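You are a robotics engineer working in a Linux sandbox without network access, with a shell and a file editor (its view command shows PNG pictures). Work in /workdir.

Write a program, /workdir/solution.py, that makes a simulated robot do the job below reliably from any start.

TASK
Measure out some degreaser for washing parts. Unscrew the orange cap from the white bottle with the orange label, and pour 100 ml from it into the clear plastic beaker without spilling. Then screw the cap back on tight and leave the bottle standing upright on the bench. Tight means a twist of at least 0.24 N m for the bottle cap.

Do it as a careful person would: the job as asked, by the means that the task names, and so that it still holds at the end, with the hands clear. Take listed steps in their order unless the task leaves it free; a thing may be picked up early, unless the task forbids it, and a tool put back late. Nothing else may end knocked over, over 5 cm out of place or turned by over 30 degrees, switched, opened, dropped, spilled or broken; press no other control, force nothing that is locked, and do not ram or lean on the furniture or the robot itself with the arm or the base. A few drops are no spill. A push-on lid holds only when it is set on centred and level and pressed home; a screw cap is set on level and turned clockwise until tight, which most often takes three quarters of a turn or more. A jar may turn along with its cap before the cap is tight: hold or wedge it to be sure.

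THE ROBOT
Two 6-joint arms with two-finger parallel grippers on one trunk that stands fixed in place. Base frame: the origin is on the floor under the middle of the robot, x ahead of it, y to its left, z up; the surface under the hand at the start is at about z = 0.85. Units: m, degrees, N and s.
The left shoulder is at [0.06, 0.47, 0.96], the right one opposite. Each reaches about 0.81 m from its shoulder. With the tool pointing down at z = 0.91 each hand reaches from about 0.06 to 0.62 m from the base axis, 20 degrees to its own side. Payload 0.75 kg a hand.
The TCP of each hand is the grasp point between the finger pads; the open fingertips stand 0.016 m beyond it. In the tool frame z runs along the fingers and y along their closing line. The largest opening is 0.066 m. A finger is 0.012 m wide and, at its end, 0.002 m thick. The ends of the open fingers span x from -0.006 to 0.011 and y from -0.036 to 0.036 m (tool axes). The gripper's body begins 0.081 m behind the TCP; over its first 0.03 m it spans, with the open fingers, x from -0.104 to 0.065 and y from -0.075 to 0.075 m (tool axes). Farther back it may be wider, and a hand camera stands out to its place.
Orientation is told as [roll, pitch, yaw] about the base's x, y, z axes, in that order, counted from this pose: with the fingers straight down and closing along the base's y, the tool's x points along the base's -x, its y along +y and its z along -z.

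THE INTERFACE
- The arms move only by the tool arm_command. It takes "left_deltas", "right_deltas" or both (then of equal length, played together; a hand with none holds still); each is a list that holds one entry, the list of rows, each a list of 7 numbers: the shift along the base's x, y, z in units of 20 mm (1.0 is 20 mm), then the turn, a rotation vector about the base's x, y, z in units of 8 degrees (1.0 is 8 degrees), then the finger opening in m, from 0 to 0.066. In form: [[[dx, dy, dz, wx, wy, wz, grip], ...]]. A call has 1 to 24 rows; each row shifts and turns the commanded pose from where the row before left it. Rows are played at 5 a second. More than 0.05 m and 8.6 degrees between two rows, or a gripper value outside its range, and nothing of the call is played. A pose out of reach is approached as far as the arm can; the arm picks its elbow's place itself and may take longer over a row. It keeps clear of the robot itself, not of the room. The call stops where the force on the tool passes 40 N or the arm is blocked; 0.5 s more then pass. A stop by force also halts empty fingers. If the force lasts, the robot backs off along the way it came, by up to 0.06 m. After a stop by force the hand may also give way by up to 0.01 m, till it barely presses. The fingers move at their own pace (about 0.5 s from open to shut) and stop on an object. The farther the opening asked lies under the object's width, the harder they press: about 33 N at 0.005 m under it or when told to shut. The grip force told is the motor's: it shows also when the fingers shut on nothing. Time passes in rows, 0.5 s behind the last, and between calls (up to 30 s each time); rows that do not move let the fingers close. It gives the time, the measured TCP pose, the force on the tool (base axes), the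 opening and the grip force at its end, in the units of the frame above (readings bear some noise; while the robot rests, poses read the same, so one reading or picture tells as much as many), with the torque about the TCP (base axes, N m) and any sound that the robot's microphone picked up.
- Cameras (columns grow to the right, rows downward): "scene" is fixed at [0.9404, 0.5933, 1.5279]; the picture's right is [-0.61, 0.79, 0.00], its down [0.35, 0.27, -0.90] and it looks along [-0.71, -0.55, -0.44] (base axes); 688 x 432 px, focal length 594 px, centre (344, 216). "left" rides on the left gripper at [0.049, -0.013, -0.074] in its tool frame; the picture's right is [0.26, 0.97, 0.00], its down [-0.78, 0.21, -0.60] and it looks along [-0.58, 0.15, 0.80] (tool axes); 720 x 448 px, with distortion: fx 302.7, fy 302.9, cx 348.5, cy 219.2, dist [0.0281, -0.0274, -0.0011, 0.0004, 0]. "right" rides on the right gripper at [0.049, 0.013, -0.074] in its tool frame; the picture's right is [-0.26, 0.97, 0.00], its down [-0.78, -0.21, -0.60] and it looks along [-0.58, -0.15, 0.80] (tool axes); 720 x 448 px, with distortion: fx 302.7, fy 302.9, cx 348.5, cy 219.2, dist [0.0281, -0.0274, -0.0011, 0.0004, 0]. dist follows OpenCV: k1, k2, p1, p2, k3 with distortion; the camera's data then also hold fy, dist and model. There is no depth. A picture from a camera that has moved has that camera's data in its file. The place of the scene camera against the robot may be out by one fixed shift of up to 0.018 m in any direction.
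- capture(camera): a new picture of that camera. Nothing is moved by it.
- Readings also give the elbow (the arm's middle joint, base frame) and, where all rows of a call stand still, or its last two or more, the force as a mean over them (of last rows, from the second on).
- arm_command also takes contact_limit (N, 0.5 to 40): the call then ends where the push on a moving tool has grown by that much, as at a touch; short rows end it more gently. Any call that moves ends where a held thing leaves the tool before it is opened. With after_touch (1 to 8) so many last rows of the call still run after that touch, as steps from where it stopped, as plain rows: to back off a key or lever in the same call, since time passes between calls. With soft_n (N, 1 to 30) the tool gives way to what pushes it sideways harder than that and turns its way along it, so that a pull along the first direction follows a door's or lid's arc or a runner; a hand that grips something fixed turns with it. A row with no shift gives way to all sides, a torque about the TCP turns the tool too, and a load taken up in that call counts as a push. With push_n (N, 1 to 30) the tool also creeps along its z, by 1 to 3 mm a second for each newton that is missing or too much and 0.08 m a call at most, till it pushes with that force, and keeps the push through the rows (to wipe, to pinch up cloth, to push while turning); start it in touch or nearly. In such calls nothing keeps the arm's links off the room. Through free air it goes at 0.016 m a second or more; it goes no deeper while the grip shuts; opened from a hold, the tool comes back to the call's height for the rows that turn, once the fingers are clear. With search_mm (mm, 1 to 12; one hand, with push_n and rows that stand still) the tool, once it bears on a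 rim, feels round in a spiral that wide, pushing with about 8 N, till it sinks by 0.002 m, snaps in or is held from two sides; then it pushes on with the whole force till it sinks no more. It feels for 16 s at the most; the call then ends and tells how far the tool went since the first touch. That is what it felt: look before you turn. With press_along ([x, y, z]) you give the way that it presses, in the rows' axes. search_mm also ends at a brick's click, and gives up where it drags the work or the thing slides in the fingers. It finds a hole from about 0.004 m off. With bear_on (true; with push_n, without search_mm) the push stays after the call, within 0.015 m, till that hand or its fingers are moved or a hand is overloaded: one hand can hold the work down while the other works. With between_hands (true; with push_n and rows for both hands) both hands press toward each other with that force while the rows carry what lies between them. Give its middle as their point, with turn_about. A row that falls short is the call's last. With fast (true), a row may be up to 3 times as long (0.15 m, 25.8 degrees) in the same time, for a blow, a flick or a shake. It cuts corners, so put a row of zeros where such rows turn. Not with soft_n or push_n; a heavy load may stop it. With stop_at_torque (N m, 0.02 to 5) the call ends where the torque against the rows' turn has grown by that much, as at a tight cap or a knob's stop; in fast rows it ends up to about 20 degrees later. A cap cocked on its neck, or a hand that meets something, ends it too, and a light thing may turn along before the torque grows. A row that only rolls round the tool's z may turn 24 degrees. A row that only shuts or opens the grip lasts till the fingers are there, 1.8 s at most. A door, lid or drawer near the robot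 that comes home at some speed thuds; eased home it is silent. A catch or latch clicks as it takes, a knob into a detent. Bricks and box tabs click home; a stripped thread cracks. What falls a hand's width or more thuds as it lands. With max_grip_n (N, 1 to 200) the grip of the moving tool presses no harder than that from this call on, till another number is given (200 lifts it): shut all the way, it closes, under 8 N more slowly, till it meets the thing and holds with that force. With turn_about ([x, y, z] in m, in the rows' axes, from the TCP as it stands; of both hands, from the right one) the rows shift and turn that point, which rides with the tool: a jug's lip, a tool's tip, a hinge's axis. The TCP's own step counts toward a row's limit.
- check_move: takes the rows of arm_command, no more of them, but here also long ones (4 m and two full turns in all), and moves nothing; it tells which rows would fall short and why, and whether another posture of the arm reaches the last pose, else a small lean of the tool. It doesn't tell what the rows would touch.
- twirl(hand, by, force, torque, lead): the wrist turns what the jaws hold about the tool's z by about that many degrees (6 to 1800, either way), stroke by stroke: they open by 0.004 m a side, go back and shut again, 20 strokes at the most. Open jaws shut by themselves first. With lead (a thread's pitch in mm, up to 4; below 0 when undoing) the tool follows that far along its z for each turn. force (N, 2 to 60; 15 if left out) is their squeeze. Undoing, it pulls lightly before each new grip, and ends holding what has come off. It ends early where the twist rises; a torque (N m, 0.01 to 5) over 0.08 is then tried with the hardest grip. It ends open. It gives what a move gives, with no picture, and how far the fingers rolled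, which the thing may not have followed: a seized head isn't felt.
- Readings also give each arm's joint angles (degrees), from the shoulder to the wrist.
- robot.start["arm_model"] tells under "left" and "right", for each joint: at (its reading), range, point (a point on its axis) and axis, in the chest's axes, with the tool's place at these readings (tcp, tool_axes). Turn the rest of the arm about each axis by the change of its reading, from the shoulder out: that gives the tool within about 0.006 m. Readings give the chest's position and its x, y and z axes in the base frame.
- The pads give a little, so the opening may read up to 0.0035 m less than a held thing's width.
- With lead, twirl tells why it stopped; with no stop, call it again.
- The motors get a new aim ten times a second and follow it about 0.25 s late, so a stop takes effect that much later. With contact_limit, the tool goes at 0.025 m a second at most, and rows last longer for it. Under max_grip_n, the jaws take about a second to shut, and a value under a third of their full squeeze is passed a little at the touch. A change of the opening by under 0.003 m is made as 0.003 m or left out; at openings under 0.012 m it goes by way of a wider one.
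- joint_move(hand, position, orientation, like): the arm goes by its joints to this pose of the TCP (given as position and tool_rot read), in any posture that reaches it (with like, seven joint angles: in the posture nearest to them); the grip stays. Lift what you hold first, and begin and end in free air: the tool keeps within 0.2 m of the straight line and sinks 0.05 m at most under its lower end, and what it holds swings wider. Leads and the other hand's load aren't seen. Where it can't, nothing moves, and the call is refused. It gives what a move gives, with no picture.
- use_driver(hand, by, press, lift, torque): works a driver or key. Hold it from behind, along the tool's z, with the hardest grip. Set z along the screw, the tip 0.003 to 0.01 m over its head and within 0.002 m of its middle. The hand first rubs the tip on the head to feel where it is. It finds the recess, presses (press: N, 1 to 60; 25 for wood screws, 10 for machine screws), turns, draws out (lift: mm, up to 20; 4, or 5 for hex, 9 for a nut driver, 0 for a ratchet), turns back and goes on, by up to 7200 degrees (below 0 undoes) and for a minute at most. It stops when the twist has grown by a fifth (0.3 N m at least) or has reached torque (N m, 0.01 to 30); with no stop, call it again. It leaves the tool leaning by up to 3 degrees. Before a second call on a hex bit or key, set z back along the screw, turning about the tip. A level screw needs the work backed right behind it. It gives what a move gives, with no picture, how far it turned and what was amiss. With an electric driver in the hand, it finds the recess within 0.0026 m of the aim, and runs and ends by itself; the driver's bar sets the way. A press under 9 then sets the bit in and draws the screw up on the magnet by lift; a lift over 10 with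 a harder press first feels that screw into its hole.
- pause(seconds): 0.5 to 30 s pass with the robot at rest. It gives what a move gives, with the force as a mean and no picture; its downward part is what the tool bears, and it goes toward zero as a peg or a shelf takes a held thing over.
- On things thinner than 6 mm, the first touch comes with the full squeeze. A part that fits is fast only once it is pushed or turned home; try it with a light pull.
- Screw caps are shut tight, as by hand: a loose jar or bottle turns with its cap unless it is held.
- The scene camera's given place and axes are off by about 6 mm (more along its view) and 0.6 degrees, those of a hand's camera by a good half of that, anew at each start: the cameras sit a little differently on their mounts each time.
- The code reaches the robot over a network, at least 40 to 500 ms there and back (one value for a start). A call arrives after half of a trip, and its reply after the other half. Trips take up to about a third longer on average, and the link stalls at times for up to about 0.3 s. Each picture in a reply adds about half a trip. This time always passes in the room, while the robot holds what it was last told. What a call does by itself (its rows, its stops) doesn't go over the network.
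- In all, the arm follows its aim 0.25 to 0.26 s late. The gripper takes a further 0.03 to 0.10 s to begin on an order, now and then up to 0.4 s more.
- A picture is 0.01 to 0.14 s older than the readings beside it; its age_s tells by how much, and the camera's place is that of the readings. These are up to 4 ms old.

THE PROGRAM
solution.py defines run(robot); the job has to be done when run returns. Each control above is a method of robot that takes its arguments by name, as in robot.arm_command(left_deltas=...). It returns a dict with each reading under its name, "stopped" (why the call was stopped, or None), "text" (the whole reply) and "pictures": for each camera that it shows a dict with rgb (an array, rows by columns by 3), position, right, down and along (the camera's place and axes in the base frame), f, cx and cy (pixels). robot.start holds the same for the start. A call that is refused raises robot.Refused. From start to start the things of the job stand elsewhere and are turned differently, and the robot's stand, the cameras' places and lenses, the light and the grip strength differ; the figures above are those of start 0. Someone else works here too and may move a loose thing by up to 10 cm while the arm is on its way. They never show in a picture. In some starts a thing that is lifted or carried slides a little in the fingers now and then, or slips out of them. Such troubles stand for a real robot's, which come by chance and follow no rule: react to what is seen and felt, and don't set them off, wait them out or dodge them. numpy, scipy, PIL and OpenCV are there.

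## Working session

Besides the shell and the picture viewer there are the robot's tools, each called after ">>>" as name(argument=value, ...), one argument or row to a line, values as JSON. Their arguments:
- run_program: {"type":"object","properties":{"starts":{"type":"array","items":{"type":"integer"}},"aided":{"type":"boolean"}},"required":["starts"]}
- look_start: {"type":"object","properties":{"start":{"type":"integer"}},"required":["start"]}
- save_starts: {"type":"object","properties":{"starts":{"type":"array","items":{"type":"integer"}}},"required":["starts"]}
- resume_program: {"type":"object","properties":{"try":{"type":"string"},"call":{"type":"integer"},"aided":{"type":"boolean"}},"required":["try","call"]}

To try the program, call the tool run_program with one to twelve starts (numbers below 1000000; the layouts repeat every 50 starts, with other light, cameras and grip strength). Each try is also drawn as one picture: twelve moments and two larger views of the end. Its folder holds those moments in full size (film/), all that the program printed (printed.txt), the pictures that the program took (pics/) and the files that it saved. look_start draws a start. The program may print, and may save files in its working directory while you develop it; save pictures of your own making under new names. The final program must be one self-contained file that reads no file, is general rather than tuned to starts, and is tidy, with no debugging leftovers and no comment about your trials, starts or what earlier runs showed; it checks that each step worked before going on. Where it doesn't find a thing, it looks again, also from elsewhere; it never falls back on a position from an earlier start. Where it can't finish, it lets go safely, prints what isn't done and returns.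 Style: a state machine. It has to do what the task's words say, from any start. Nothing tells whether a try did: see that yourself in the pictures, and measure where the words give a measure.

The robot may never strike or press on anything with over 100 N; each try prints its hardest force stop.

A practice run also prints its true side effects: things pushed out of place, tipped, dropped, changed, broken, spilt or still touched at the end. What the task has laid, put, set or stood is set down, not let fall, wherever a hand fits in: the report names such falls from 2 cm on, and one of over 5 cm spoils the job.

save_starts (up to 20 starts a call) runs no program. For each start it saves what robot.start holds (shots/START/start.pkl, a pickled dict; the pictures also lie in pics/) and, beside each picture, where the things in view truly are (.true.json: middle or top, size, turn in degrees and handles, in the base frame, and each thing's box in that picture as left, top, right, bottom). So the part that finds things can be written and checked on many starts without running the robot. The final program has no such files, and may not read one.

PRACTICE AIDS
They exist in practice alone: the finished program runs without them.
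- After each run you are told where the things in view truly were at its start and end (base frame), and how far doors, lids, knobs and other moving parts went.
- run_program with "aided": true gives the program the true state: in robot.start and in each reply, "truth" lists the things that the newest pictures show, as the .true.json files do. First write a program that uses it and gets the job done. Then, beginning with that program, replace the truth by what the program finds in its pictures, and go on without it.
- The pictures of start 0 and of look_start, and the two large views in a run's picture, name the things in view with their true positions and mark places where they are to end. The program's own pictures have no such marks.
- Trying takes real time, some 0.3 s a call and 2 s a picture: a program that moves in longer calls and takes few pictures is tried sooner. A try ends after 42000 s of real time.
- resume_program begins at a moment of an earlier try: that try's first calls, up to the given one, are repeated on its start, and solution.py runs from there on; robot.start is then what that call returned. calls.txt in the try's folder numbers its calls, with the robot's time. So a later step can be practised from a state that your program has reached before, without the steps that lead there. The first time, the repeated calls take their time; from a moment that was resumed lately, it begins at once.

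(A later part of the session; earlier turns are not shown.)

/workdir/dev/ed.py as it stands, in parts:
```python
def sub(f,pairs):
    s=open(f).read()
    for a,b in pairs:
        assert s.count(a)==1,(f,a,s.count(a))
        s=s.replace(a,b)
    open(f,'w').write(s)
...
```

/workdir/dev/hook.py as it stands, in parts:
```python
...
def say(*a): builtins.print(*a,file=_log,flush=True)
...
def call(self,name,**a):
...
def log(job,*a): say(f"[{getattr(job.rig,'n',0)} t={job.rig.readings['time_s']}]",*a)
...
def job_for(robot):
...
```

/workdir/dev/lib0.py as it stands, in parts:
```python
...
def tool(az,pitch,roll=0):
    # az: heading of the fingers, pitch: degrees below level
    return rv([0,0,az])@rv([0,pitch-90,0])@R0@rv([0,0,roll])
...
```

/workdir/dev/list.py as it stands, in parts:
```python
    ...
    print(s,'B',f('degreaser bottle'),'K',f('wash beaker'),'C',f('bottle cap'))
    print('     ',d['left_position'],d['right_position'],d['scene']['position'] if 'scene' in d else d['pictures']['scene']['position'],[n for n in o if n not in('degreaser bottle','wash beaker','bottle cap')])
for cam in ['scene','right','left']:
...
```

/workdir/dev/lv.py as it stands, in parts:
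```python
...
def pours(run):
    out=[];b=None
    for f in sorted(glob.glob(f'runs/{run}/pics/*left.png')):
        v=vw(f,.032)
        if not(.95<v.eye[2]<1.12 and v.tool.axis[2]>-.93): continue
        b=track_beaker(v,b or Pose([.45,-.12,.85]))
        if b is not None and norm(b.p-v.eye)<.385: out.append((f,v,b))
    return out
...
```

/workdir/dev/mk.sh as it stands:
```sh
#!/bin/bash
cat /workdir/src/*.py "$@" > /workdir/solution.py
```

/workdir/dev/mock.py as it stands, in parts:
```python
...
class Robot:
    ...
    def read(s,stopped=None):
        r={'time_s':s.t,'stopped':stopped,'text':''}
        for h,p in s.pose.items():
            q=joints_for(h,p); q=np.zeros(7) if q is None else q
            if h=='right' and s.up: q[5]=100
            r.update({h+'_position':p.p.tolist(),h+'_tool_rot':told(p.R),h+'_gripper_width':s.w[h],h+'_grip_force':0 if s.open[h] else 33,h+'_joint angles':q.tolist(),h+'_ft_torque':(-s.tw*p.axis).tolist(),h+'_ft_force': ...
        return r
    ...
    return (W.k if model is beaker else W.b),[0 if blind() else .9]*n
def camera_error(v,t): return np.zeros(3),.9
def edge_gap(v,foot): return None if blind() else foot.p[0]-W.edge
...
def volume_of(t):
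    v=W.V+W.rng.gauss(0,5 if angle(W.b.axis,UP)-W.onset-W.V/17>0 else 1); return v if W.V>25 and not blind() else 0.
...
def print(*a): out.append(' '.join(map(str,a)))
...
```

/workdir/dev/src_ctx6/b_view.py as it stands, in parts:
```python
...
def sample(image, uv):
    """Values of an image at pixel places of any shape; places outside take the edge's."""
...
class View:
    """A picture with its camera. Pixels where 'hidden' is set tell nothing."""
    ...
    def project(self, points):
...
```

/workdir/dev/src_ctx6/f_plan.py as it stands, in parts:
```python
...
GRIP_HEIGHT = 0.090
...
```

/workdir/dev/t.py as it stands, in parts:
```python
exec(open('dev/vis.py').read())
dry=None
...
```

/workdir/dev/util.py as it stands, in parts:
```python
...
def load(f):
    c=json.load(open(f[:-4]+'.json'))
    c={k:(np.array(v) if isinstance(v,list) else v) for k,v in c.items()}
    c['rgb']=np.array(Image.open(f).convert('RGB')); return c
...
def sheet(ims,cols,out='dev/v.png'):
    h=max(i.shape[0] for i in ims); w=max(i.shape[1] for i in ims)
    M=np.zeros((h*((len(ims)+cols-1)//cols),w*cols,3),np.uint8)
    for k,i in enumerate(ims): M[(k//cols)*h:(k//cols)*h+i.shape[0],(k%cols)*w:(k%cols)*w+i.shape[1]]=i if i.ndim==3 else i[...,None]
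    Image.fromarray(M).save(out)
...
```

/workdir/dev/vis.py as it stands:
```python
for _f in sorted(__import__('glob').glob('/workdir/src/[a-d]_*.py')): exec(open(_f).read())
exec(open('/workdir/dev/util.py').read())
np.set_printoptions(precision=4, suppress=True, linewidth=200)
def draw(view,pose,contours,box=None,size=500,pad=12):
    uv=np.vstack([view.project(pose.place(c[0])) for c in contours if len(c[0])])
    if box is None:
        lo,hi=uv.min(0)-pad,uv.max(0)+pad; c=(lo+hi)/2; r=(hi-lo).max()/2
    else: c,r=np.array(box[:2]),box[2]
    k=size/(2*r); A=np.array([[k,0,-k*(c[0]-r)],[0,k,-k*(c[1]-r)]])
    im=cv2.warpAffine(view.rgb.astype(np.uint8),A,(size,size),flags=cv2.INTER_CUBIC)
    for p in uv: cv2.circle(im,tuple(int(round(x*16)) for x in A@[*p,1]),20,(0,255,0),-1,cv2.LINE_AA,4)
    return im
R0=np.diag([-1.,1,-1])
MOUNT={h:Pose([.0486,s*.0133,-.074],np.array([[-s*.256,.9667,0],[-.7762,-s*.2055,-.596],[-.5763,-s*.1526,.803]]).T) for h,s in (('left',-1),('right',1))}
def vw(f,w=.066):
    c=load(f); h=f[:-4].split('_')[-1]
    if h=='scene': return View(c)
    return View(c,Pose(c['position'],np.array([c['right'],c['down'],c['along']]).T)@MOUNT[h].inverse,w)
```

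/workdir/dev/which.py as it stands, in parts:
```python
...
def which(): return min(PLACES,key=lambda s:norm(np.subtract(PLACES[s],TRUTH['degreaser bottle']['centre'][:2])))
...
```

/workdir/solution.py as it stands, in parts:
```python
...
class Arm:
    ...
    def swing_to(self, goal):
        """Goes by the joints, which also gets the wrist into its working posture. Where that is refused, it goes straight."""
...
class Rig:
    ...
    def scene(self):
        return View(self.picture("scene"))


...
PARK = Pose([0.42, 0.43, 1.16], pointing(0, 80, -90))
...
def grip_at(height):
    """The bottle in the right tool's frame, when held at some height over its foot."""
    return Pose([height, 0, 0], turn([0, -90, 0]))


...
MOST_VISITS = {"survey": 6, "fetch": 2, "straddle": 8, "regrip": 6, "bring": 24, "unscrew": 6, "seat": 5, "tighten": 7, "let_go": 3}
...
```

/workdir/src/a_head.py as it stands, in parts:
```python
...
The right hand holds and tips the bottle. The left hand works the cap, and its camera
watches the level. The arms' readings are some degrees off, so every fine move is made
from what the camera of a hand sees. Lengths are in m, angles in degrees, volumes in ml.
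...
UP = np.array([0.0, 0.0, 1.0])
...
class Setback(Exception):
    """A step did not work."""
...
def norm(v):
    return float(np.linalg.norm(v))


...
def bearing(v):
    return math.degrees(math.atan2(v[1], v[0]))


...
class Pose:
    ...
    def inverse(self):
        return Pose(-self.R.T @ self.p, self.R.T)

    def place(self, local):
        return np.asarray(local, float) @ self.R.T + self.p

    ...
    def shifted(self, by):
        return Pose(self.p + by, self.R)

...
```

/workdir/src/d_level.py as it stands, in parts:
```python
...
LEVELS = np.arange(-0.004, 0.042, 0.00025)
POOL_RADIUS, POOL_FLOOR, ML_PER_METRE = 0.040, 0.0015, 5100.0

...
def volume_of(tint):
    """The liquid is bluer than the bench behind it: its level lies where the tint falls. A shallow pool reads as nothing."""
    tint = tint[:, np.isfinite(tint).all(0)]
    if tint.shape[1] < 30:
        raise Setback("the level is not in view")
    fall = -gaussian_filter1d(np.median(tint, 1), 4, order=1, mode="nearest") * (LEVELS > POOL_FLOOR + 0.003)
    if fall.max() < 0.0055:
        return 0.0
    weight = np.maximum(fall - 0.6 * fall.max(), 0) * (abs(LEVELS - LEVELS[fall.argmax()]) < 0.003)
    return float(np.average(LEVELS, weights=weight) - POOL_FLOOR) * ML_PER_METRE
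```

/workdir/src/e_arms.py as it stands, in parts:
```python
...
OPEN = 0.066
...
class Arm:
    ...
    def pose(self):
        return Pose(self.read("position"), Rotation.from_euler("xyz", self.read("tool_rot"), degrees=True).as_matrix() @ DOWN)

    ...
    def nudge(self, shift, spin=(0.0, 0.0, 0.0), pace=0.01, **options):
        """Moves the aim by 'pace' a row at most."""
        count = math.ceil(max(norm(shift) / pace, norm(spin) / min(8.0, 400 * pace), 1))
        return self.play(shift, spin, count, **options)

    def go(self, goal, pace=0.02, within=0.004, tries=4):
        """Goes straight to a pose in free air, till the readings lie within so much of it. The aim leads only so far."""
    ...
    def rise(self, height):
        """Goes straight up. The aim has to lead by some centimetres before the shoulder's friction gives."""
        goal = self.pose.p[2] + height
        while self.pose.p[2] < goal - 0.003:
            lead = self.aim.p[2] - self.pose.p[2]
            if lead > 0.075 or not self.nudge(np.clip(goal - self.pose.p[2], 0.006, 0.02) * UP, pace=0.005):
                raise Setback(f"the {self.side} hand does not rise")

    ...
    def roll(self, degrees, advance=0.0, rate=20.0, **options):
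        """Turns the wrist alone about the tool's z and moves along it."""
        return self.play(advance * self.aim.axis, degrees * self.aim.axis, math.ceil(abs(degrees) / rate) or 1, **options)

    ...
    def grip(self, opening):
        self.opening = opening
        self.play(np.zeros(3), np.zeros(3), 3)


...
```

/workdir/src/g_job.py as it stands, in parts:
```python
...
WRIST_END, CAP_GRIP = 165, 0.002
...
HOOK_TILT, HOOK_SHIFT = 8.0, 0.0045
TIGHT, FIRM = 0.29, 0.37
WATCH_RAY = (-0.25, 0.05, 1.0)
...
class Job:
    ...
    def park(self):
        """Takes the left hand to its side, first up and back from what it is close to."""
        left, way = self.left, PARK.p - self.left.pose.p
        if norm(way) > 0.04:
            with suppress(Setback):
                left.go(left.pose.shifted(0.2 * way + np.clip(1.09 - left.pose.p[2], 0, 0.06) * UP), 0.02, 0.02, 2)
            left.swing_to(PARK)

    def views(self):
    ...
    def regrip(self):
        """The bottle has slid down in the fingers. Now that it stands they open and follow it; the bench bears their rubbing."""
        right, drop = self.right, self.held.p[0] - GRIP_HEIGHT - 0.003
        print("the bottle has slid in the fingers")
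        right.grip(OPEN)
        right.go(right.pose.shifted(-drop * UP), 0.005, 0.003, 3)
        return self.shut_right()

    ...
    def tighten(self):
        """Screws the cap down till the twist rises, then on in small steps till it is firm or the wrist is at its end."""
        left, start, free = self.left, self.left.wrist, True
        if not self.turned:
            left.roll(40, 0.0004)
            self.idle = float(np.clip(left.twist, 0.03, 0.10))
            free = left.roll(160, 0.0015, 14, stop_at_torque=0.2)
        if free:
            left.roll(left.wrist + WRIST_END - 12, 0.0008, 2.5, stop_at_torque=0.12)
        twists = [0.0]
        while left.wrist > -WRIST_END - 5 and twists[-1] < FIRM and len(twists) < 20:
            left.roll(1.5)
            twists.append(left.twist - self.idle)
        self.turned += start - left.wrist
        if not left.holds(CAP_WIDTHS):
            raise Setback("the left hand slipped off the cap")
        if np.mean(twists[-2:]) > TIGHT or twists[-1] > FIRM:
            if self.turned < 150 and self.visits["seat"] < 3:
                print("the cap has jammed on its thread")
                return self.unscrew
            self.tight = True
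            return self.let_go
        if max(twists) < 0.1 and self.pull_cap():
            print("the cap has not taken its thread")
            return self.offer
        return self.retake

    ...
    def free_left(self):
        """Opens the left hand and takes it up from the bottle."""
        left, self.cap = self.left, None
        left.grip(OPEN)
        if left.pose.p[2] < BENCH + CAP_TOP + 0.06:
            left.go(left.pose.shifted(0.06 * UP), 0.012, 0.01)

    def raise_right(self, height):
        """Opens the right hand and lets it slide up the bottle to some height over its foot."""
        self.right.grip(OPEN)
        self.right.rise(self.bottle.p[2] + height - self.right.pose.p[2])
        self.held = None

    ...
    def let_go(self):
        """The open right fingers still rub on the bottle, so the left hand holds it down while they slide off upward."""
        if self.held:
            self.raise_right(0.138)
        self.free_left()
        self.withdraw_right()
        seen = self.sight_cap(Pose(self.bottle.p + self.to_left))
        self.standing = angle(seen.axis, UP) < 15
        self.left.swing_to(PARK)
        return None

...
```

View /workdir/runs/043_start2/film.png

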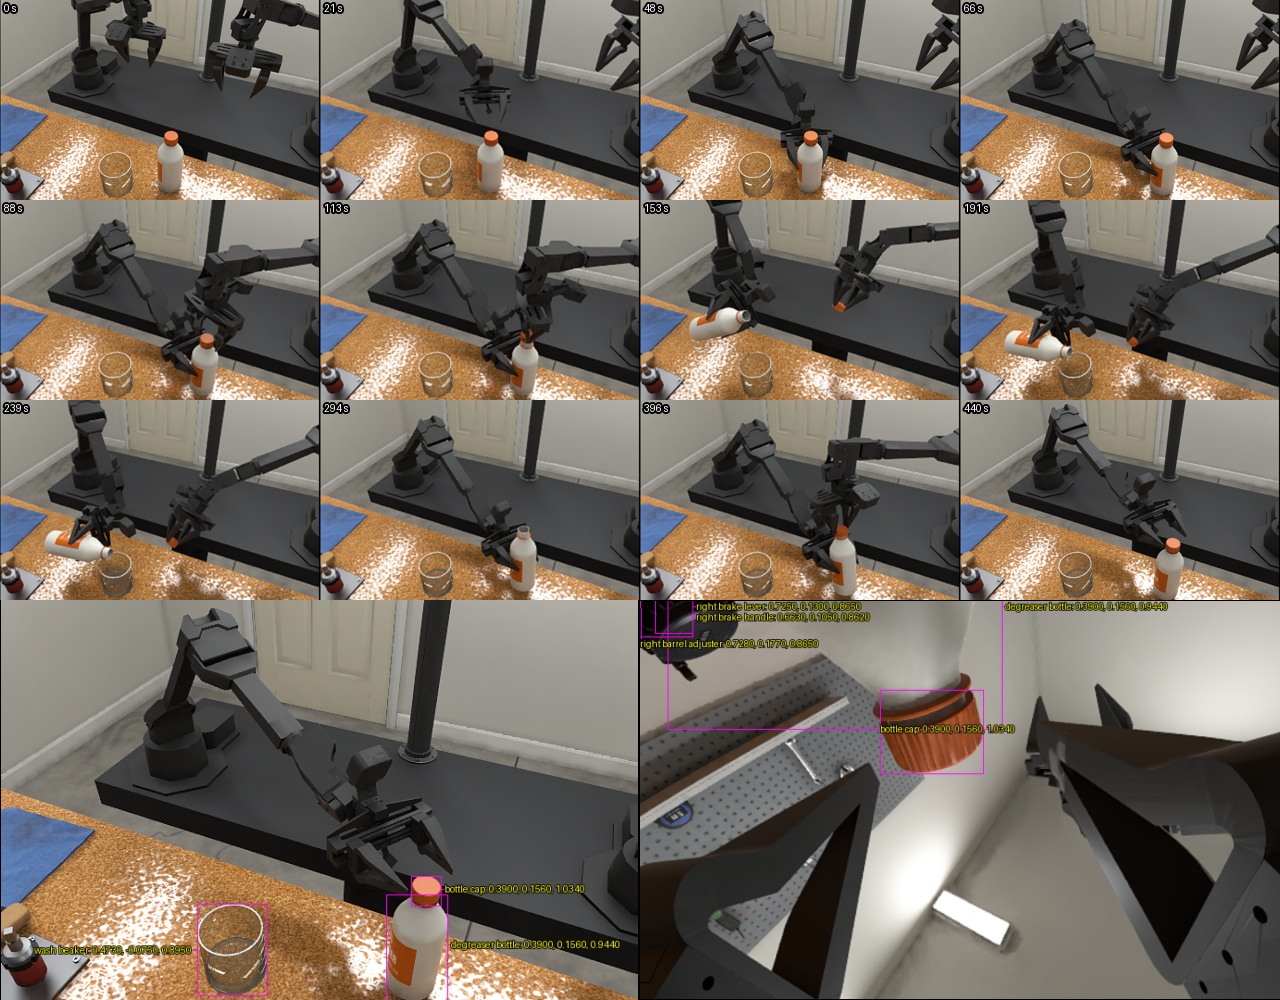

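```bash
cd /workdir; for s in 3 9 2 10 11 12 16 17 18 19 20 21; do echo "--- $s hover: $(grep -o 'hover err=[0-9.]*' runs/043_start$s/log.txt | cut -d= -f2 | tr '\n' ' ') held: $(grep note_standing runs/043_start$s/log.txt | sed 's/.*held=\([0-9.]*\).* w=\([0-9.]*\).*/\1\/\2/' | tr '\n' ' ')"; echo "    V: $(grep ' gauge ' runs/043_start$s/log.txt | grep -v 'V=0.0' | sed 's/.*tilt \([0-9.]*\)\/.*V=\([0-9]*\).*/\2/' | tr '\n' ' ') w: $(grep ' gauge ' runs/043_start$s/log.txt | sed 's/.* w=//' | uniq | sed -n '1p;$p' | tr '\n' ' ') nospout: $(grep -c 'sight_spout False' runs/043_start$s/log.txt)"; done
cat > dev/unwrap.py <<'E'
exec(open('dev/vis.py').read())
from collections import Counter
import re,glob,sys
ims=[]
for d in sorted(glob.glob(f'runs/{sys.argv[1]}_*')):
    m=re.findall(r'== (\d+) \S+ put_back',open(d+'/log.txt').read())
    if not m: continue
    S=eval(open(f'{d}/state_{m[-1]}.txt').read()); B=S['job']['beaker']; ce=S['left']['camera_error']
    P=np.array(S['readings']['left_position'])
    fs=[f for f in sorted(glob.glob(d+'/pics/*left.png')) if norm(vw(f).tool.p-P)<.003]
    if not fs or B is None: continue
    f=fs[-1]; v=vw(f); c=load(f); c['position']=c['position']+v.tool.R@ce; v=View(c,v.tool,.032)
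    az=bearing(B.inverse.place(v.eye)); a=np.radians(az+np.arange(-180,180,.7)); h=np.arange(.065,-.005,-.0003)[:,None]
    pts=np.stack(np.broadcast_arrays(.0415*np.cos(a),.0415*np.sin(a),h),-1)
    im=sample(v.rgb,v.project(B.place(pts))).astype(np.uint8).copy()
    for k in range(0,7): y=int((.065-k*.01)/.0003); cv2.line(im,(0,y),(12,y),(0,255,0)); cv2.putText(im,str(10*k),(14,y+4),0,.35,(0,255,0))
    cv2.putText(im,f"{d[9:]} {S['job']['volume']:.0f}",(200,14),0,.45,(0,255,0))
    ims.append(im)
sheet(ims,3)
E
python dev/unwrap.py 043
```

```text
--- 3 hover: 26.4 6.3 0.5 1.7 0.5  held: 89.1/0.0631 89.3/0.0631 89.0/0.063 
    V: 36 45 52 54 57 67 71 87 85 88 92 95 97 100  w: 0.0631 0.063  nospout: 0
--- 9 hover: 19.7 6.2 1.1 1.5 0.8  held: 86.0/0.063 86.6/0.063 86.4/0.063 
    V: 35 43 56 65 65 69 71 86 81 81 85 90 97 99  w: 0.063 0.063  nospout: 2
--- 2 hover: 17.5 4.6 0.6 3.8 1.2  held: 88.0/0.0627 86.8/0.0627 92.9/0.0601 
    V: 33 41 48 60 57 59 65 78 83 76 82 92 97 102  w: 0.0614 0.0614  nospout: 2
--- 10 hover: 23.8 7.6 0.4 3.5 0.9  held: 87.5/0.0628 88.1/0.0628 91.8/0.0608 
    V: 40 45 50 48 59 66 67 75 76 80 94 100  w: 0.0612 0.0612  nospout: 2
--- 11 hover: 12.1 4.3 1.1 3.4 1.8  held: 84.5/0.063 85.2/0.063 92.0/0.063 
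    V: 35 35 36 38 52 55 59 68 69 72 73 76 82 87 90 92 95 100  w: 0.063 0.063  nospout: 2
--- 12 hover: 23.3 6.8 1.1 3.5 0.6  held: 86.6/0.0619 86.7/0.0619 101.0/0.0609 
    V: 31 33 51 57 48 54 64 81 81 89 92 99  w: 0.0612 0.0612  nospout: 3
--- 16 hover: 18.4 3.9 1.3 2.1 0.7  held: 86.7/0.0633 124.2/0.0636 64.5/0.0619 92.1/0.061 
    V: 17 28 33 33 36 40 55 65 65 73 84 83 89 91 91 94 99  w: 0.061 0.061  nospout: 2
--- 17 hover: 24.7 2.5 0.6 2.5 1.9  held: 90.7/0.0627 89.8/0.0627 90.9/0.0622 
    V: 35 38 60 44 57 53 54 63 68 68 68 76 78 83 76 84 91 100  w: 0.0622 0.0622  nospout: 1
--- 18 hover: 25.4 11.0 0.7 2.7 1.6  held: 91.3/0.0628 92.2/0.0628 91.4/0.0626 
    V: 29 41 47 46 59 57 61 69 77 76 81 84 87 91 95 97 100  w: 0.0628 0.0626  nospout: 1
--- 19 hover: 17.9 5.6 0.7 2.3 2.4 0.2  held: 87.7/0.0634 88.2/0.0636 88.9/0.0634 
    V: 197 32 41 46 71 63 70 83 93 99  w: 0.0636 0.0634  nospout: 1
--- 20 hover: 14.9 7.1 0.4 1.3 1.3  held: 90.1/0.0634 90.8/0.0633 91.0/0.0632 
    V: 18 25 28 34 36 42 43 50 52 52 54 68 68 68 71 77 83 83 88 94 100  w: 0.0633 0.0632  nospout: 0
--- 21 hover: 32.6 7.6 5.6 4.5 2.1 0.2  held: 86.9/0.0625 86.7/0.0625 97.7/0.0613 
    V: 18 21 17 23 25 22 36 48 43 44 58 58 58 58 60 64 66 70 71 76 78 81 72 79 90 99  w: 0.0615 0.0613  nospout: 1
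```

View /workdir/dev/v.png

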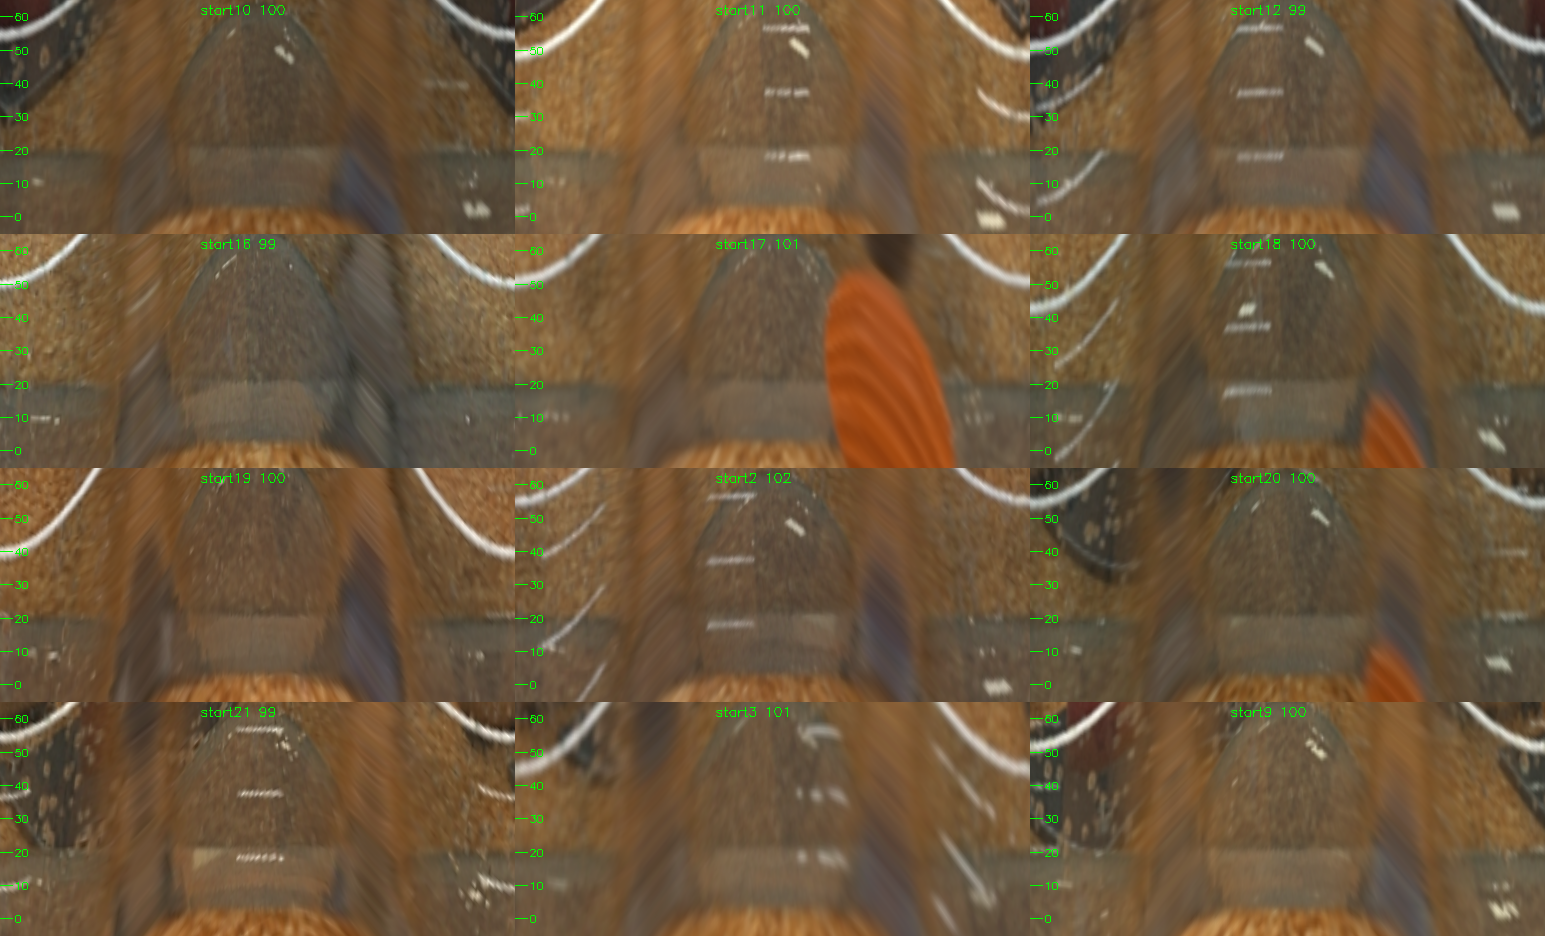

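```bash
cd /workdir; grep -B4 -A8 'V=197' runs/043_start19/log.txt | cut -c1-190; sed -n '/^== .* grasp/,/^== .* centre/p' runs/043_start16/log.txt | cut -c1-230; cat > /tmp/t.py <<'E'
exec(open('dev/vis.py').read())
import glob,re
d='runs/043_start19'
n=int(re.search(r'\[(\d+) [^\n]*V=197',open(d+'/log.txt').read()).group(1))
fs=sorted(glob.glob(d+'/tint_*.npy'),key=lambda f:int(f.split('_')[-1][:-4])); k=[i for i,f in enumerate(fs) if f.endswith(f'_{n}.npy')][0]
ims=[]
for f in fs[k-2:k+4]+[fs[-1]]:
    t=np.load(f).astype(np.float32); ims.append(cv2.resize(np.clip(np.nan_to_num(t)*400+128,0,255).astype(np.uint8)[::-1],None,fx=2,fy=2))
sheet(ims,7)
# all runs: edge strengths of wet readings vs dry noise
E
python /tmp/t.py
```

```text
[150 t=195.5] gauge tilt 77.7/77.8 V=0.0 sup=[0.97 0.97 1.  ] cap=[-1.3  0.1  2.2] edge=0.0040 off=[-2.  1.  1.] rim=[ 0.3416 -0.1541  0.9391] w=0.0636
[152 t=197.4] gauge tilt 79.0/79.4 V=0.0 sup=[0.98 0.94 1.  ] cap=[-1.3  0.1  2.3] edge=0.0038 off=[-3.  2.  0.] rim=[ 0.3418 -0.1537  0.9393] w=0.0636
[154 t=199.3] gauge tilt 80.1/80.3 V=0.0 sup=[0.96 0.88 1.  ] cap=[-1.1  0.3  2.3] edge=0.0041 off=[-4.  3. -1.] rim=[ 0.342  -0.1545  0.9389] w=0.0636
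[156 t=201.2] gauge tilt 81.2/81.6 V=0.0 sup=[0.94 0.91 0.97] cap=[-1.1  0.3  2.2] edge=0.0050 off=[-0. -1. -0.] rim=[ 0.3416 -0.1535  0.939 ] w=0.0636
[158 t=202.9] gauge tilt 82.3/82.6 V=197.0 sup=[0.96 0.88 0.94] cap=[-1.1  0.3  2.2] edge=0.0058 off=[-1.  0. -1.] rim=[ 0.3421 -0.1546  0.9387] w=0.0636
== 159 t=205.0 top_up
[161 t=207.7] gauge tilt 77.3/78.0 V=0.0 sup=[0.95 0.96 1.  ] cap=[-1.3  0.3  2.3] edge=0.0047 off=[ 1. -2. -1.] rim=[ 0.3416 -0.1538  0.9389] w=0.0636
== 162 t=209.8 pour
[163 t=209.8] gauge tilt 82.3/82.5 V=0.0 sup=[0.97 0.87 1.  ] cap=[-1.6  0.2  2.5] edge=0.0040 off=[-0. -0. -2.] rim=[ 0.3419 -0.1543  0.9389] w=0.0636
[165 t=211.5] gauge tilt 83.0/83.3 V=0.0 sup=[0.97 0.88 0.97] cap=[-1.6  0.1  2.5] edge=0.0048 off=[-0. -0. -2.] rim=[ 0.342  -0.1544  0.9386] w=0.0636
[167 t=213.5] gauge tilt 84.0/84.7 V=0.0 sup=[0.96 0.87 0.84] cap=[-1.8  0.2  2.5] edge=0.0036 off=[-1.  1. -2.] rim=[ 0.3426 -0.1557  0.9384] w=0.0636
[169 t=215.2] gauge tilt 85.1/85.3 V=0.0 sup=[0.97 0.83 0.97] cap=[-1.8  0.2  2.5] edge=0.0040 off=[-1.  1. -3.] rim=[ 0.3426 -0.1553  0.9385] w=0.0636
[171 t=217.2] gauge tilt 86.2/86.5 V=0.0 sup=[0.97 0.82 0.96] cap=[-1.8  0.2  2.5] edge=0.0035 off=[-1.  2. -5.] rim=[ 0.3423 -0.1556  0.9382] w=0.0634
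== 31 t=48.9 grasp
[36 t=59.0] note_standing held=86.7 b=[0.4053 0.0591 0.857 ] right p=[0.4067 0.0574 0.9437] aim-p=[ 0. -0.  6.] w=0.0633 q=[63.6, 38.3, 0.0, 97.5, 29.8, -49.8, -18.8] 
== 36 t=59.0 bring
[37 t=59.0] look_round [ 0.3344 -0.1704  0.9407] to_room=[-0.0123  0.0078 -0.    ] bench=0.8517 edge=0.289 gap=0.116 
[41 t=67.5] lift right p=[0.4057 0.0577 0.9552] aim-p=[ 1. -1. 43.] w=0.0631 q=[63.7, 35.3, 0.0, 97.5, 33.3, -44.2, -23.5]
[44 t=72.3] haul right p=[0.387  0.129  0.9814] aim-p=[ -6.   3. -17.] w=0.0636 q=[64.5, 41.0, 0.0, 84.7, 17.0, -39.6, -11.8]
   land from right p=[0.387  0.129  0.9814] aim-p=[ -6.   3. -17.] w=0.06 to right p=[0.3889 0.1287 0.9812] aim-p=[ -8.   3. -29.] w=0.06
[46 t=75.1] note_standing held=124.2 b=[0.3893 0.1382 0.857 ] right p=[0.3889 0.1287 0.9812] aim-p=[ -8.   3. -29.] w=0.0636 q=[64.5, 41.6, 0.0, 84.4, 17.0, -41.0, -11.3] 
== 46 t=75.1 regrip
PRINT the bottle has slid in the fingers
[51 t=83.2] note_standing held=64.5 b=[0.3822 0.1355 0.857 ] right p=[0.3837 0.1327 0.9215] aim-p=[ 3. -3. -5.] w=0.0619 q=[65.0, 48.0, 0.0, 83.6, 16.2, -44.0, -9.6] 
== 51 t=83.2 bring
[54 t=85.9] look_round [ 0.3353 -0.1655  0.9517] to_room=[-0.0123  0.0078 -0.    ] bench=0.8517 edge=0.289 gap=0.093 
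== 54 t=85.9 centre
```

View /workdir/dev/v.png

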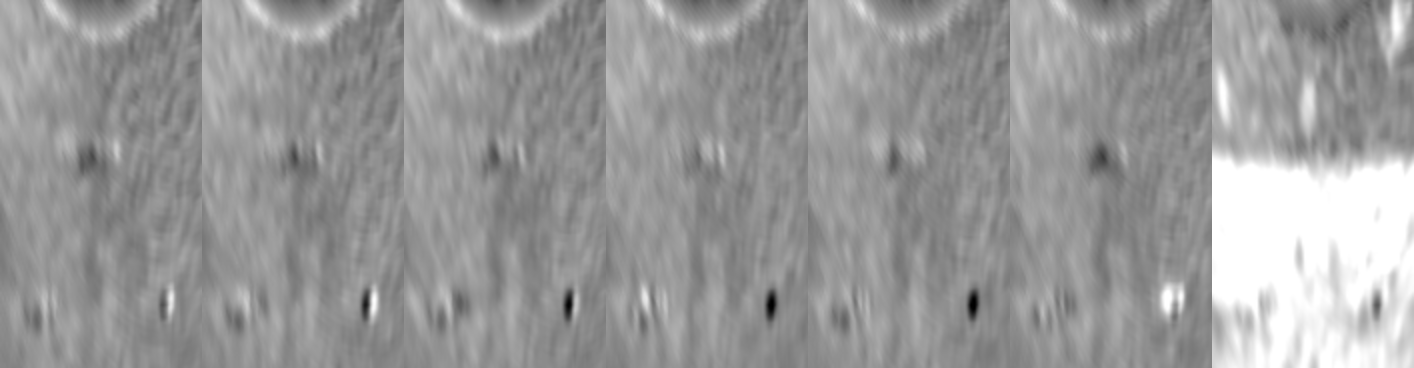

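```bash
cd /workdir; cat > /tmp/t.py <<'E'
exec(open('dev/vis.py').read())
import glob,re
for d in sorted(glob.glob('runs/04[23]_*')):
    out=[];dry=[]
    for f in sorted(glob.glob(d+'/tint_*.npy'),key=lambda f:int(f.split('_')[-1][:-4])):
        t=np.load(f).astype(np.float32); v=volume_of(t); t=t[:,np.isfinite(t).all(0)]; p=np.median(t,1)
        fall=-gaussian_filter1d(p,4,order=1,mode='nearest')*(LEVELS>.0045); L=LEVELS[fall.argmax()]
        below=np.median(p[LEVELS<L-.001]); above=np.median(p[LEVELS>=L])
        if v: out.append(f'{v:.0f}:{100*below:.0f}/{100*above:.0f}')
        else: dry.append((below,below-above,fall.max()))
    if dry: print(d[5:],t.shape[1],'dry',np.round(np.median(dry,0),3),np.round(np.array(dry)[-3:,1],2),*out[:5],'..',*out[-2:])
E
python /tmp/t.py
```

```text
042_start0 101 dry [-0.003 -0.     0.001] [0.01 0.04 0.06] 27:8/2 29:14/3 44:14/4 48:12/3 60:13/3 .. 90:26/2 91:26/3
042_start1 101 dry [0.003 0.013 0.001] [0.02 0.06 0.06] 33:9/0 52:14/-0 63:14/1 66:24/0 77:25/0 .. 89:27/2 91:27/2
042_start13 101 dry [0.031 0.021 0.002] [0.03 0.06 0.04] 26:11/2 44:15/2 56:14/3 56:15/3 66:16/3 .. 93:28/4 97:29/4
042_start14 101 dry [-0.004  0.008  0.001] [0.   0.02 0.05] 33:8/1 39:9/-0 42:12/0 49:12/0 46:12/0 .. 88:25/4 91:25/3
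042_start15 101 dry [0.005 0.014 0.001] [0.01 0.01 0.05] 34:6/1 31:8/1 45:9/2 40:8/1 48:10/1 .. 98:15/3 97:25/2
042_start2 101 dry [0.004 0.011 0.001] [0.01 0.02 0.03] 34:9/1 48:13/3 51:12/3 52:12/3 60:14/2 .. 93:26/2 96:25/2
042_start22 101 dry [0.008 0.009 0.001] [0.   0.02 0.04] 22:9/1 28:15/1 36:15/1 44:16/2 40:16/2 .. 92:29/3 95:30/4
042_start4 101 dry [0.027 0.005 0.001] [-0.04  0.01  0.09] 25:16/5 38:14/5 45:18/6 52:17/6 53:20/6 .. 88:29/7 94:30/6
042_start5 101 dry [0.025 0.015 0.001] [0.02 0.1  0.08] 41:18/3 51:18/3 68:18/3 70:27/4 77:28/3 .. 91:30/4 96:30/3
042_start6 101 dry [-0.014  0.001  0.001] [-0.02 -0.01  0.04] 33:6/-0 48:9/-0 45:11/1 48:11/1 55:10/1 .. 89:27/3 90:26/3
042_start7 101 dry [-0.004  0.004  0.001] [-0.    0.02  0.01] 37:5/1 52:5/1 58:8/1 67:18/1 69:19/1 .. 83:23/2 93:23/2
043_start10 101 dry [0.018 0.022 0.001] [0.02 0.06 0.1 ] 40:15/1 45:18/1 51:16/1 49:14/1 60:18/3 .. 94:29/3 100:29/4
043_start11 101 dry [0.011 0.011 0.001] [0.03 0.05 0.08] 36:7/0 36:12/1 36:13/1 39:13/2 53:11/2 .. 96:23/2 100:24/2
043_start12 101 dry [0.012 0.021 0.001] [0.05 0.05 0.08] 32:13/1 34:14/2 51:16/1 57:15/1 48:18/1 .. 92:27/1 99:29/1
043_start16 101 dry [0.036 0.011 0.001] [0.01 0.01 0.05] 17:15/5 28:17/6 34:14/5 33:16/6 37:18/8 .. 94:31/5 99:31/6
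043_start17 100 dry [0.023 0.017 0.001] [0.02 0.05 0.08] 36:13/2 38:15/3 61:17/5 45:16/4 57:17/4 .. 91:29/3 101:30/4
043_start18 101 dry [-0.015 -0.004  0.001] [ 0.   -0.01  0.04] 30:7/-0 41:8/0 47:10/3 46:12/2 59:13/1 .. 98:27/1 100:27/1
043_start19 101 dry [0.042 0.011 0.004] [0.02 0.02 0.1 ] 197:4/4 32:17/6 42:16/6 47:18/5 72:23/7 .. 93:33/6 100:33/6
043_start2 101 dry [0.015 0.02  0.001] [0.02 0.04 0.03] 33:9/1 41:11/1 49:12/1 60:15/1 58:15/2 .. 98:27/3 102:27/3
043_start20 101 dry [0.009 0.017 0.001] [0.02 0.02 0.  ] 18:12/2 25:11/2 28:13/2 34:14/1 37:15/2 .. 94:29/2 100:30/3
043_start21 101 dry [ 0.005 -0.011  0.002] [-0.02 -0.03  0.03] 19:7/1 22:9/1 17:11/1 24:11/1 26:10/1 .. 91:25/3 99:24/4
043_start3 101 dry [-0.001  0.018  0.002] [0.01 0.05 0.07] 37:14/3 45:16/4 53:16/3 54:16/3 58:17/2 .. 97:29/4 101:28/2
043_start9 101 dry [-0.005  0.001  0.001] [-0.01  0.01  0.03] 35:11/-0 43:16/-0 56:17/-0 65:17/-0 66:15/-0 .. 97:28/0 100:28/0
```

```bash
cd /workdir; cat > /tmp/e.py <<'E'
exec(open('dev/ed.py').read())
sub('src/d_level.py',[("0.040, 0.0015, 5100.0","0.040, 0.0012, 5100.0"),
('''    fall = -gaussian_filter1d(np.median(tint, 1), 4, order=1, mode="nearest") * (LEVELS > POOL_FLOOR + 0.003)
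    if fall.max() < 0.0055:
        return 0.0
''','''    profile = np.median(tint, 1)
    fall = -gaussian_filter1d(profile, 4, order=1, mode="nearest") * (LEVELS > POOL_FLOOR + 0.003)
    if fall.max() < 0.0055 or np.median(profile[:fall.argmax()]) - np.median(profile[fall.argmax():]) < 0.025:
        return 0.0
''')])
sub('src/e_arms.py',[('''                raise Setback(f"the {self.side} hand does not rise")''','''                self.nudge(min(self.pose.p[2] + 0.04 - self.aim.p[2], 0) * UP)
                raise Setback(f"the {self.side} hand does not rise")''')])
sub('src/g_job.py',[('''        right, drop = self.right, self.held.p[0] - GRIP_HEIGHT - 0.003
        print("the bottle has slid in the fingers")
        right.grip(OPEN)
        right.go(right.pose.shifted(-drop * UP), 0.005, 0.003, 3)
''','''        goal = self.right.pose.shifted((GRIP_HEIGHT + 0.003 - self.held.p[0]) * UP)
        print("the bottle has slid in the fingers")
        self.right.grip(OPEN)
        self.right.go(goal, 0.005, 0.003, 3)
'''),
('''        if self.held:
            self.raise_right(0.138)
        self.free_left()
''','''        with suppress(Setback):
            self.raise_right(0.138)
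        self.free_left()
'''),
("np.clip(left.twist, 0.03, 0.10)","np.clip(left.twist, 0.03, 0.08)"),
('''        twists = [0.0]
        while left.wrist > -WRIST_END - 5 and twists[-1] < FIRM and len(twists) < 20:
            left.roll(1.5)
            twists.append(left.twist - self.idle)
''','''        twists, twist = [0.0], 0.0
        while left.wrist > -WRIST_END - 5 and twist < FIRM and len(twists) < 20:
            left.roll(1.5)
            twists.append(left.twist - self.idle)
            twist = np.mean(twists[-2:])
'''),
("        if np.mean(twists[-2:]) > TIGHT or twists[-1] > FIRM:\n","        if twist > (TIGHT if len(twists) == 20 else FIRM):\n"),
("TIGHT, FIRM = 0.29, 0.37","TIGHT, FIRM = 0.29, 0.36"),
])
E
python /tmp/e.py; for d in runs/04[23]_*; do echo "$d $(grep 'sight_mouth cap' $d/log.txt | sed 's/.*sight_mouth cap \(\[[^]]*\]\) \(\[[^]]*\]\).*/\1\2/' | sed -n '1p;$p' | tr '\n' ' ')"; done
```

```text
runs/042_start0 [-1.7429  0.317   2.9789][-0.0083  0.0052] [-1.9199  0.6522  2.7683][-0.0083  0.0052] 
runs/042_start1 [-0.0579 -0.0807  3.6924][ 0.0024 -0.0068] [-0.5841 -0.4996  3.5454][ 0.0024 -0.0068] 
runs/042_start13 [-0.5333 -0.703   2.7196][0.0069 0.0035] [-0.671  -1.1225  3.3017][0.0069 0.0035] 
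runs/042_start14 [-1.0491  0.2639  1.004 ][ 0.0007 -0.    ] [-1.2572 -0.2276  0.7814][ 0.0007 -0.    ] 
runs/042_start15 [0.0395 0.5486 2.7044][ 0.0022 -0.0042] [-0.2892  0.1834  2.7757][ 0.0022 -0.0042] 
runs/042_start2 [ 0.386  -0.165   0.7519][-0.0078  0.002 ] [-0.6631  0.0382  3.7863][-0.0078  0.002 ] 
runs/042_start22 [-0.6177  0.553   4.1001][0.0027 0.0013] [-1.1122  0.5724  4.0579][0.0027 0.0013] 
runs/042_start4 [-0.4487  0.0391  1.9144][ 0.0025 -0.0002] [-0.6165 -0.075   1.4184][ 0.0025 -0.0002] 
runs/042_start5 [-1.4362  0.1115  4.4833][ 0.0081 -0.005 ] [-1.5629 -0.2972  4.1781][ 0.0081 -0.005 ] 
runs/042_start6 [-0.94   -0.6967  1.6684][-0.0018 -0.0012] [-0.6913 -0.4255  1.5796][-0.0018 -0.0012] 
runs/042_start7 [-0.9017 -0.252   2.5023][-0.0008 -0.0026] [-1.0587 -0.244   2.6515][-0.0008 -0.0026] 
runs/042_start9 [-1.5009 -0.4525  2.3646][0.0018 0.0002] [-1.5009 -0.4525  2.3646][0.0018 0.0002] 
runs/043_start10 [ 0.795  -0.4201  3.1728][ 0.0002 -0.0001] [ 2.4923 -0.4078  2.9699][ 0.0002 -0.0001] 
runs/043_start11 [-0.266   0.1566  1.2649][-0.0038 -0.0038] [-0.9666 -0.0872  2.766 ][-0.0038 -0.0038] 
runs/043_start12 [-0.5323  0.2691  3.0383][-0.0003 -0.0017] [-0.262   0.4129  3.0277][-0.0003 -0.0017] 
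runs/043_start16 [-1.1348 -0.6402  3.4874][-0.0019 -0.0035] [-1.774  -0.426   3.4192][-0.0019 -0.0035] 
runs/043_start17 [-0.94   -0.3875  3.1533][ 0.0048 -0.0023] [-1.397  -0.4791  5.0176][ 0.0048 -0.0023] 
runs/043_start18 [0.5963 0.0024 0.82  ][ 0.0029 -0.0019] [0.2675 0.1759 1.134 ][ 0.0029 -0.0019] 
runs/043_start19 [-1.1543  0.1989  2.2792][-0.0012 -0.0015] [-1.4131  0.0932  2.3259][-0.0012 -0.0015] 
runs/043_start2 [ 0.0313 -0.1897  2.4204][-0.0063 -0.0012] [-0.6391 -0.1092  4.2171][-0.0063 -0.0012] 
runs/043_start20 [-0.3805 -0.334   2.6541][-0.0027 -0.0051] [-0.6369 -0.1557  2.5756][-0.0027 -0.0051] 
runs/043_start21 [0.7195 0.0318 2.9181][0.0058 0.0019] [ 1.0119 -0.0206  3.3177][0.0058 0.0019] 
runs/043_start3 [-0.6248  0.3192  4.516 ][ 0.0058 -0.0006] [-0.688   0.2121  4.1566][ 0.0058 -0.0006] 
runs/043_start9 [-1.19    0.1497  3.0016][0.0006 0.0027] [-1.5197  0.147   3.1558][0.0006 0.0027] 
```

```bash
cd /workdir; cat > dev/e13.py <<'E'
def after_once(j,name,act,cond=lambda r:True):
    f=getattr(j,name)
    def g(*a,**k):
        r=f(*a,**k)
        if cond(r): delattr(j,name); say('INJECT after',name); act()
        return r
    g.__name__=name; setattr(j,name,g)
def run(robot):
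    global GRIP_HEIGHT,find_bottle,find_beaker
    j=job_for(robot); s=which(); say('start',s)
    def ob(d): return lambda: setattr(j,'bottle',j.bottle.shifted(np.array([*d,0])))
    def ok(d): return lambda: setattr(j,'beaker_at',j.beaker_at+[*d,0])
    def boom(): raise Setback('injected')
    if s==23: after_once(j,'survey',ob((.07,-.07)))
    if s==24: after_once(j,'survey',ob((-.03,.09)))
    if s==25: after_once(j,'approach',ob((-.01,-.07)))
    if s==26: after_once(j,'look_round',ok((0,-.09)),lambda r:j.opened)
    if s==27:
        after_once(j,'look_round',ok((-.05,.03)),lambda r:j.opened); after_once(j,'gauge',boom,lambda r:r>45)
    if s==28: after_once(j,'look_round',ok((.025,.02)),lambda r:j.opened)
    if s in(29,8): after_once(j,'carry' if s==29 else 'take_aim',lambda:(j.left.grip(OPEN),j.rig.call('pause',seconds=2),j.left.grip(0),j.rig.scene()))
    if s==0: MOST_VISITS['top_up']=0
    if s==1:
        def lose():
            j.left.swing_to(PARK); h=j.held; j.raise_right(.163); j.right.go(j.right.pose.shifted(.05*UP),.01,.01); j.right.grip(0); j.held=h
        after_once(j,'unscrew',lose,lambda r:j.opened)
    if s==6:
        GRIP_HEIGHT=.118; after_once(j,'carry',lambda:setattr(j,'held',grip_at(j.held.p[0]-.03)))
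    if s==14:
        fb,fk=find_bottle,find_beaker
        find_bottle=lambda v:fb(v) if v.on_hand else None
        find_beaker=lambda v,near=None:fk(v,near) if v.on_hand else None
    j.run(); j.rig.scene()
E
python dev/mock.py 2>&1 | cut -c1-200; dev/mk.sh dev/hook.py dev/which.py dev/e13.py; python -c "import ast;ast.parse(open('solution.py').read())"; rm -rf runs/042_*/pics
```

```text
none; V=104 th=281 t=270 n=0; V=102 th=281 t=261 n=0; V=100 th=281 t=279 n=0; V=102 th=281 t=284 n=0
slide; V=104 th=281 t=270 n=0; V=102 th=281 t=261 n=0; V=100 th=281 t=277 n=0; V=102 th=281 t=280 n=0
drop; V=104 th=281 t=286 n=2; V=102 th=281 t=261 n=0; V=100 th=281 t=279 n=0; V=102 th=281 t=284 n=0
capdrop; V=0 th=0 t=153 n=2 FAIL pour: the cap is not in the left hand | the cap has slipped from the left hand | Not done: the dose is not poured (about 0 ml are in the beak; V=0 th=0 t=208 n=5 FAIL 
move; V=98 th=281 t=269 n=0; V=102 th=281 t=261 n=0; V=100 th=281 t=279 n=0; V=102 th=281 t=284 n=0
blind; V=101 th=281 t=481 n=1; V=97 th=281 t=324 n=1; V=100 th=281 t=327 n=1; V=101 th=281 t=369 n=1
stop; V=104 th=282 t=270 n=0; V=99 th=281 t=256 n=1; V=100 th=281 t=278 n=0; V=102 th=281 t=382 n=1
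refuse; V=104 th=281 t=270 n=0; V=102 th=281 t=267 n=0; V=102 th=281 t=273 n=0; V=101 th=281 t=290 n=0
fetch; V=0 th=270 t=32 n=2 FAIL fetch: no place is free where both hands reach the bottle | fetch: no place is free where both hands reach the bottle | Not done: the dose is not poured (about 0 ml are
```

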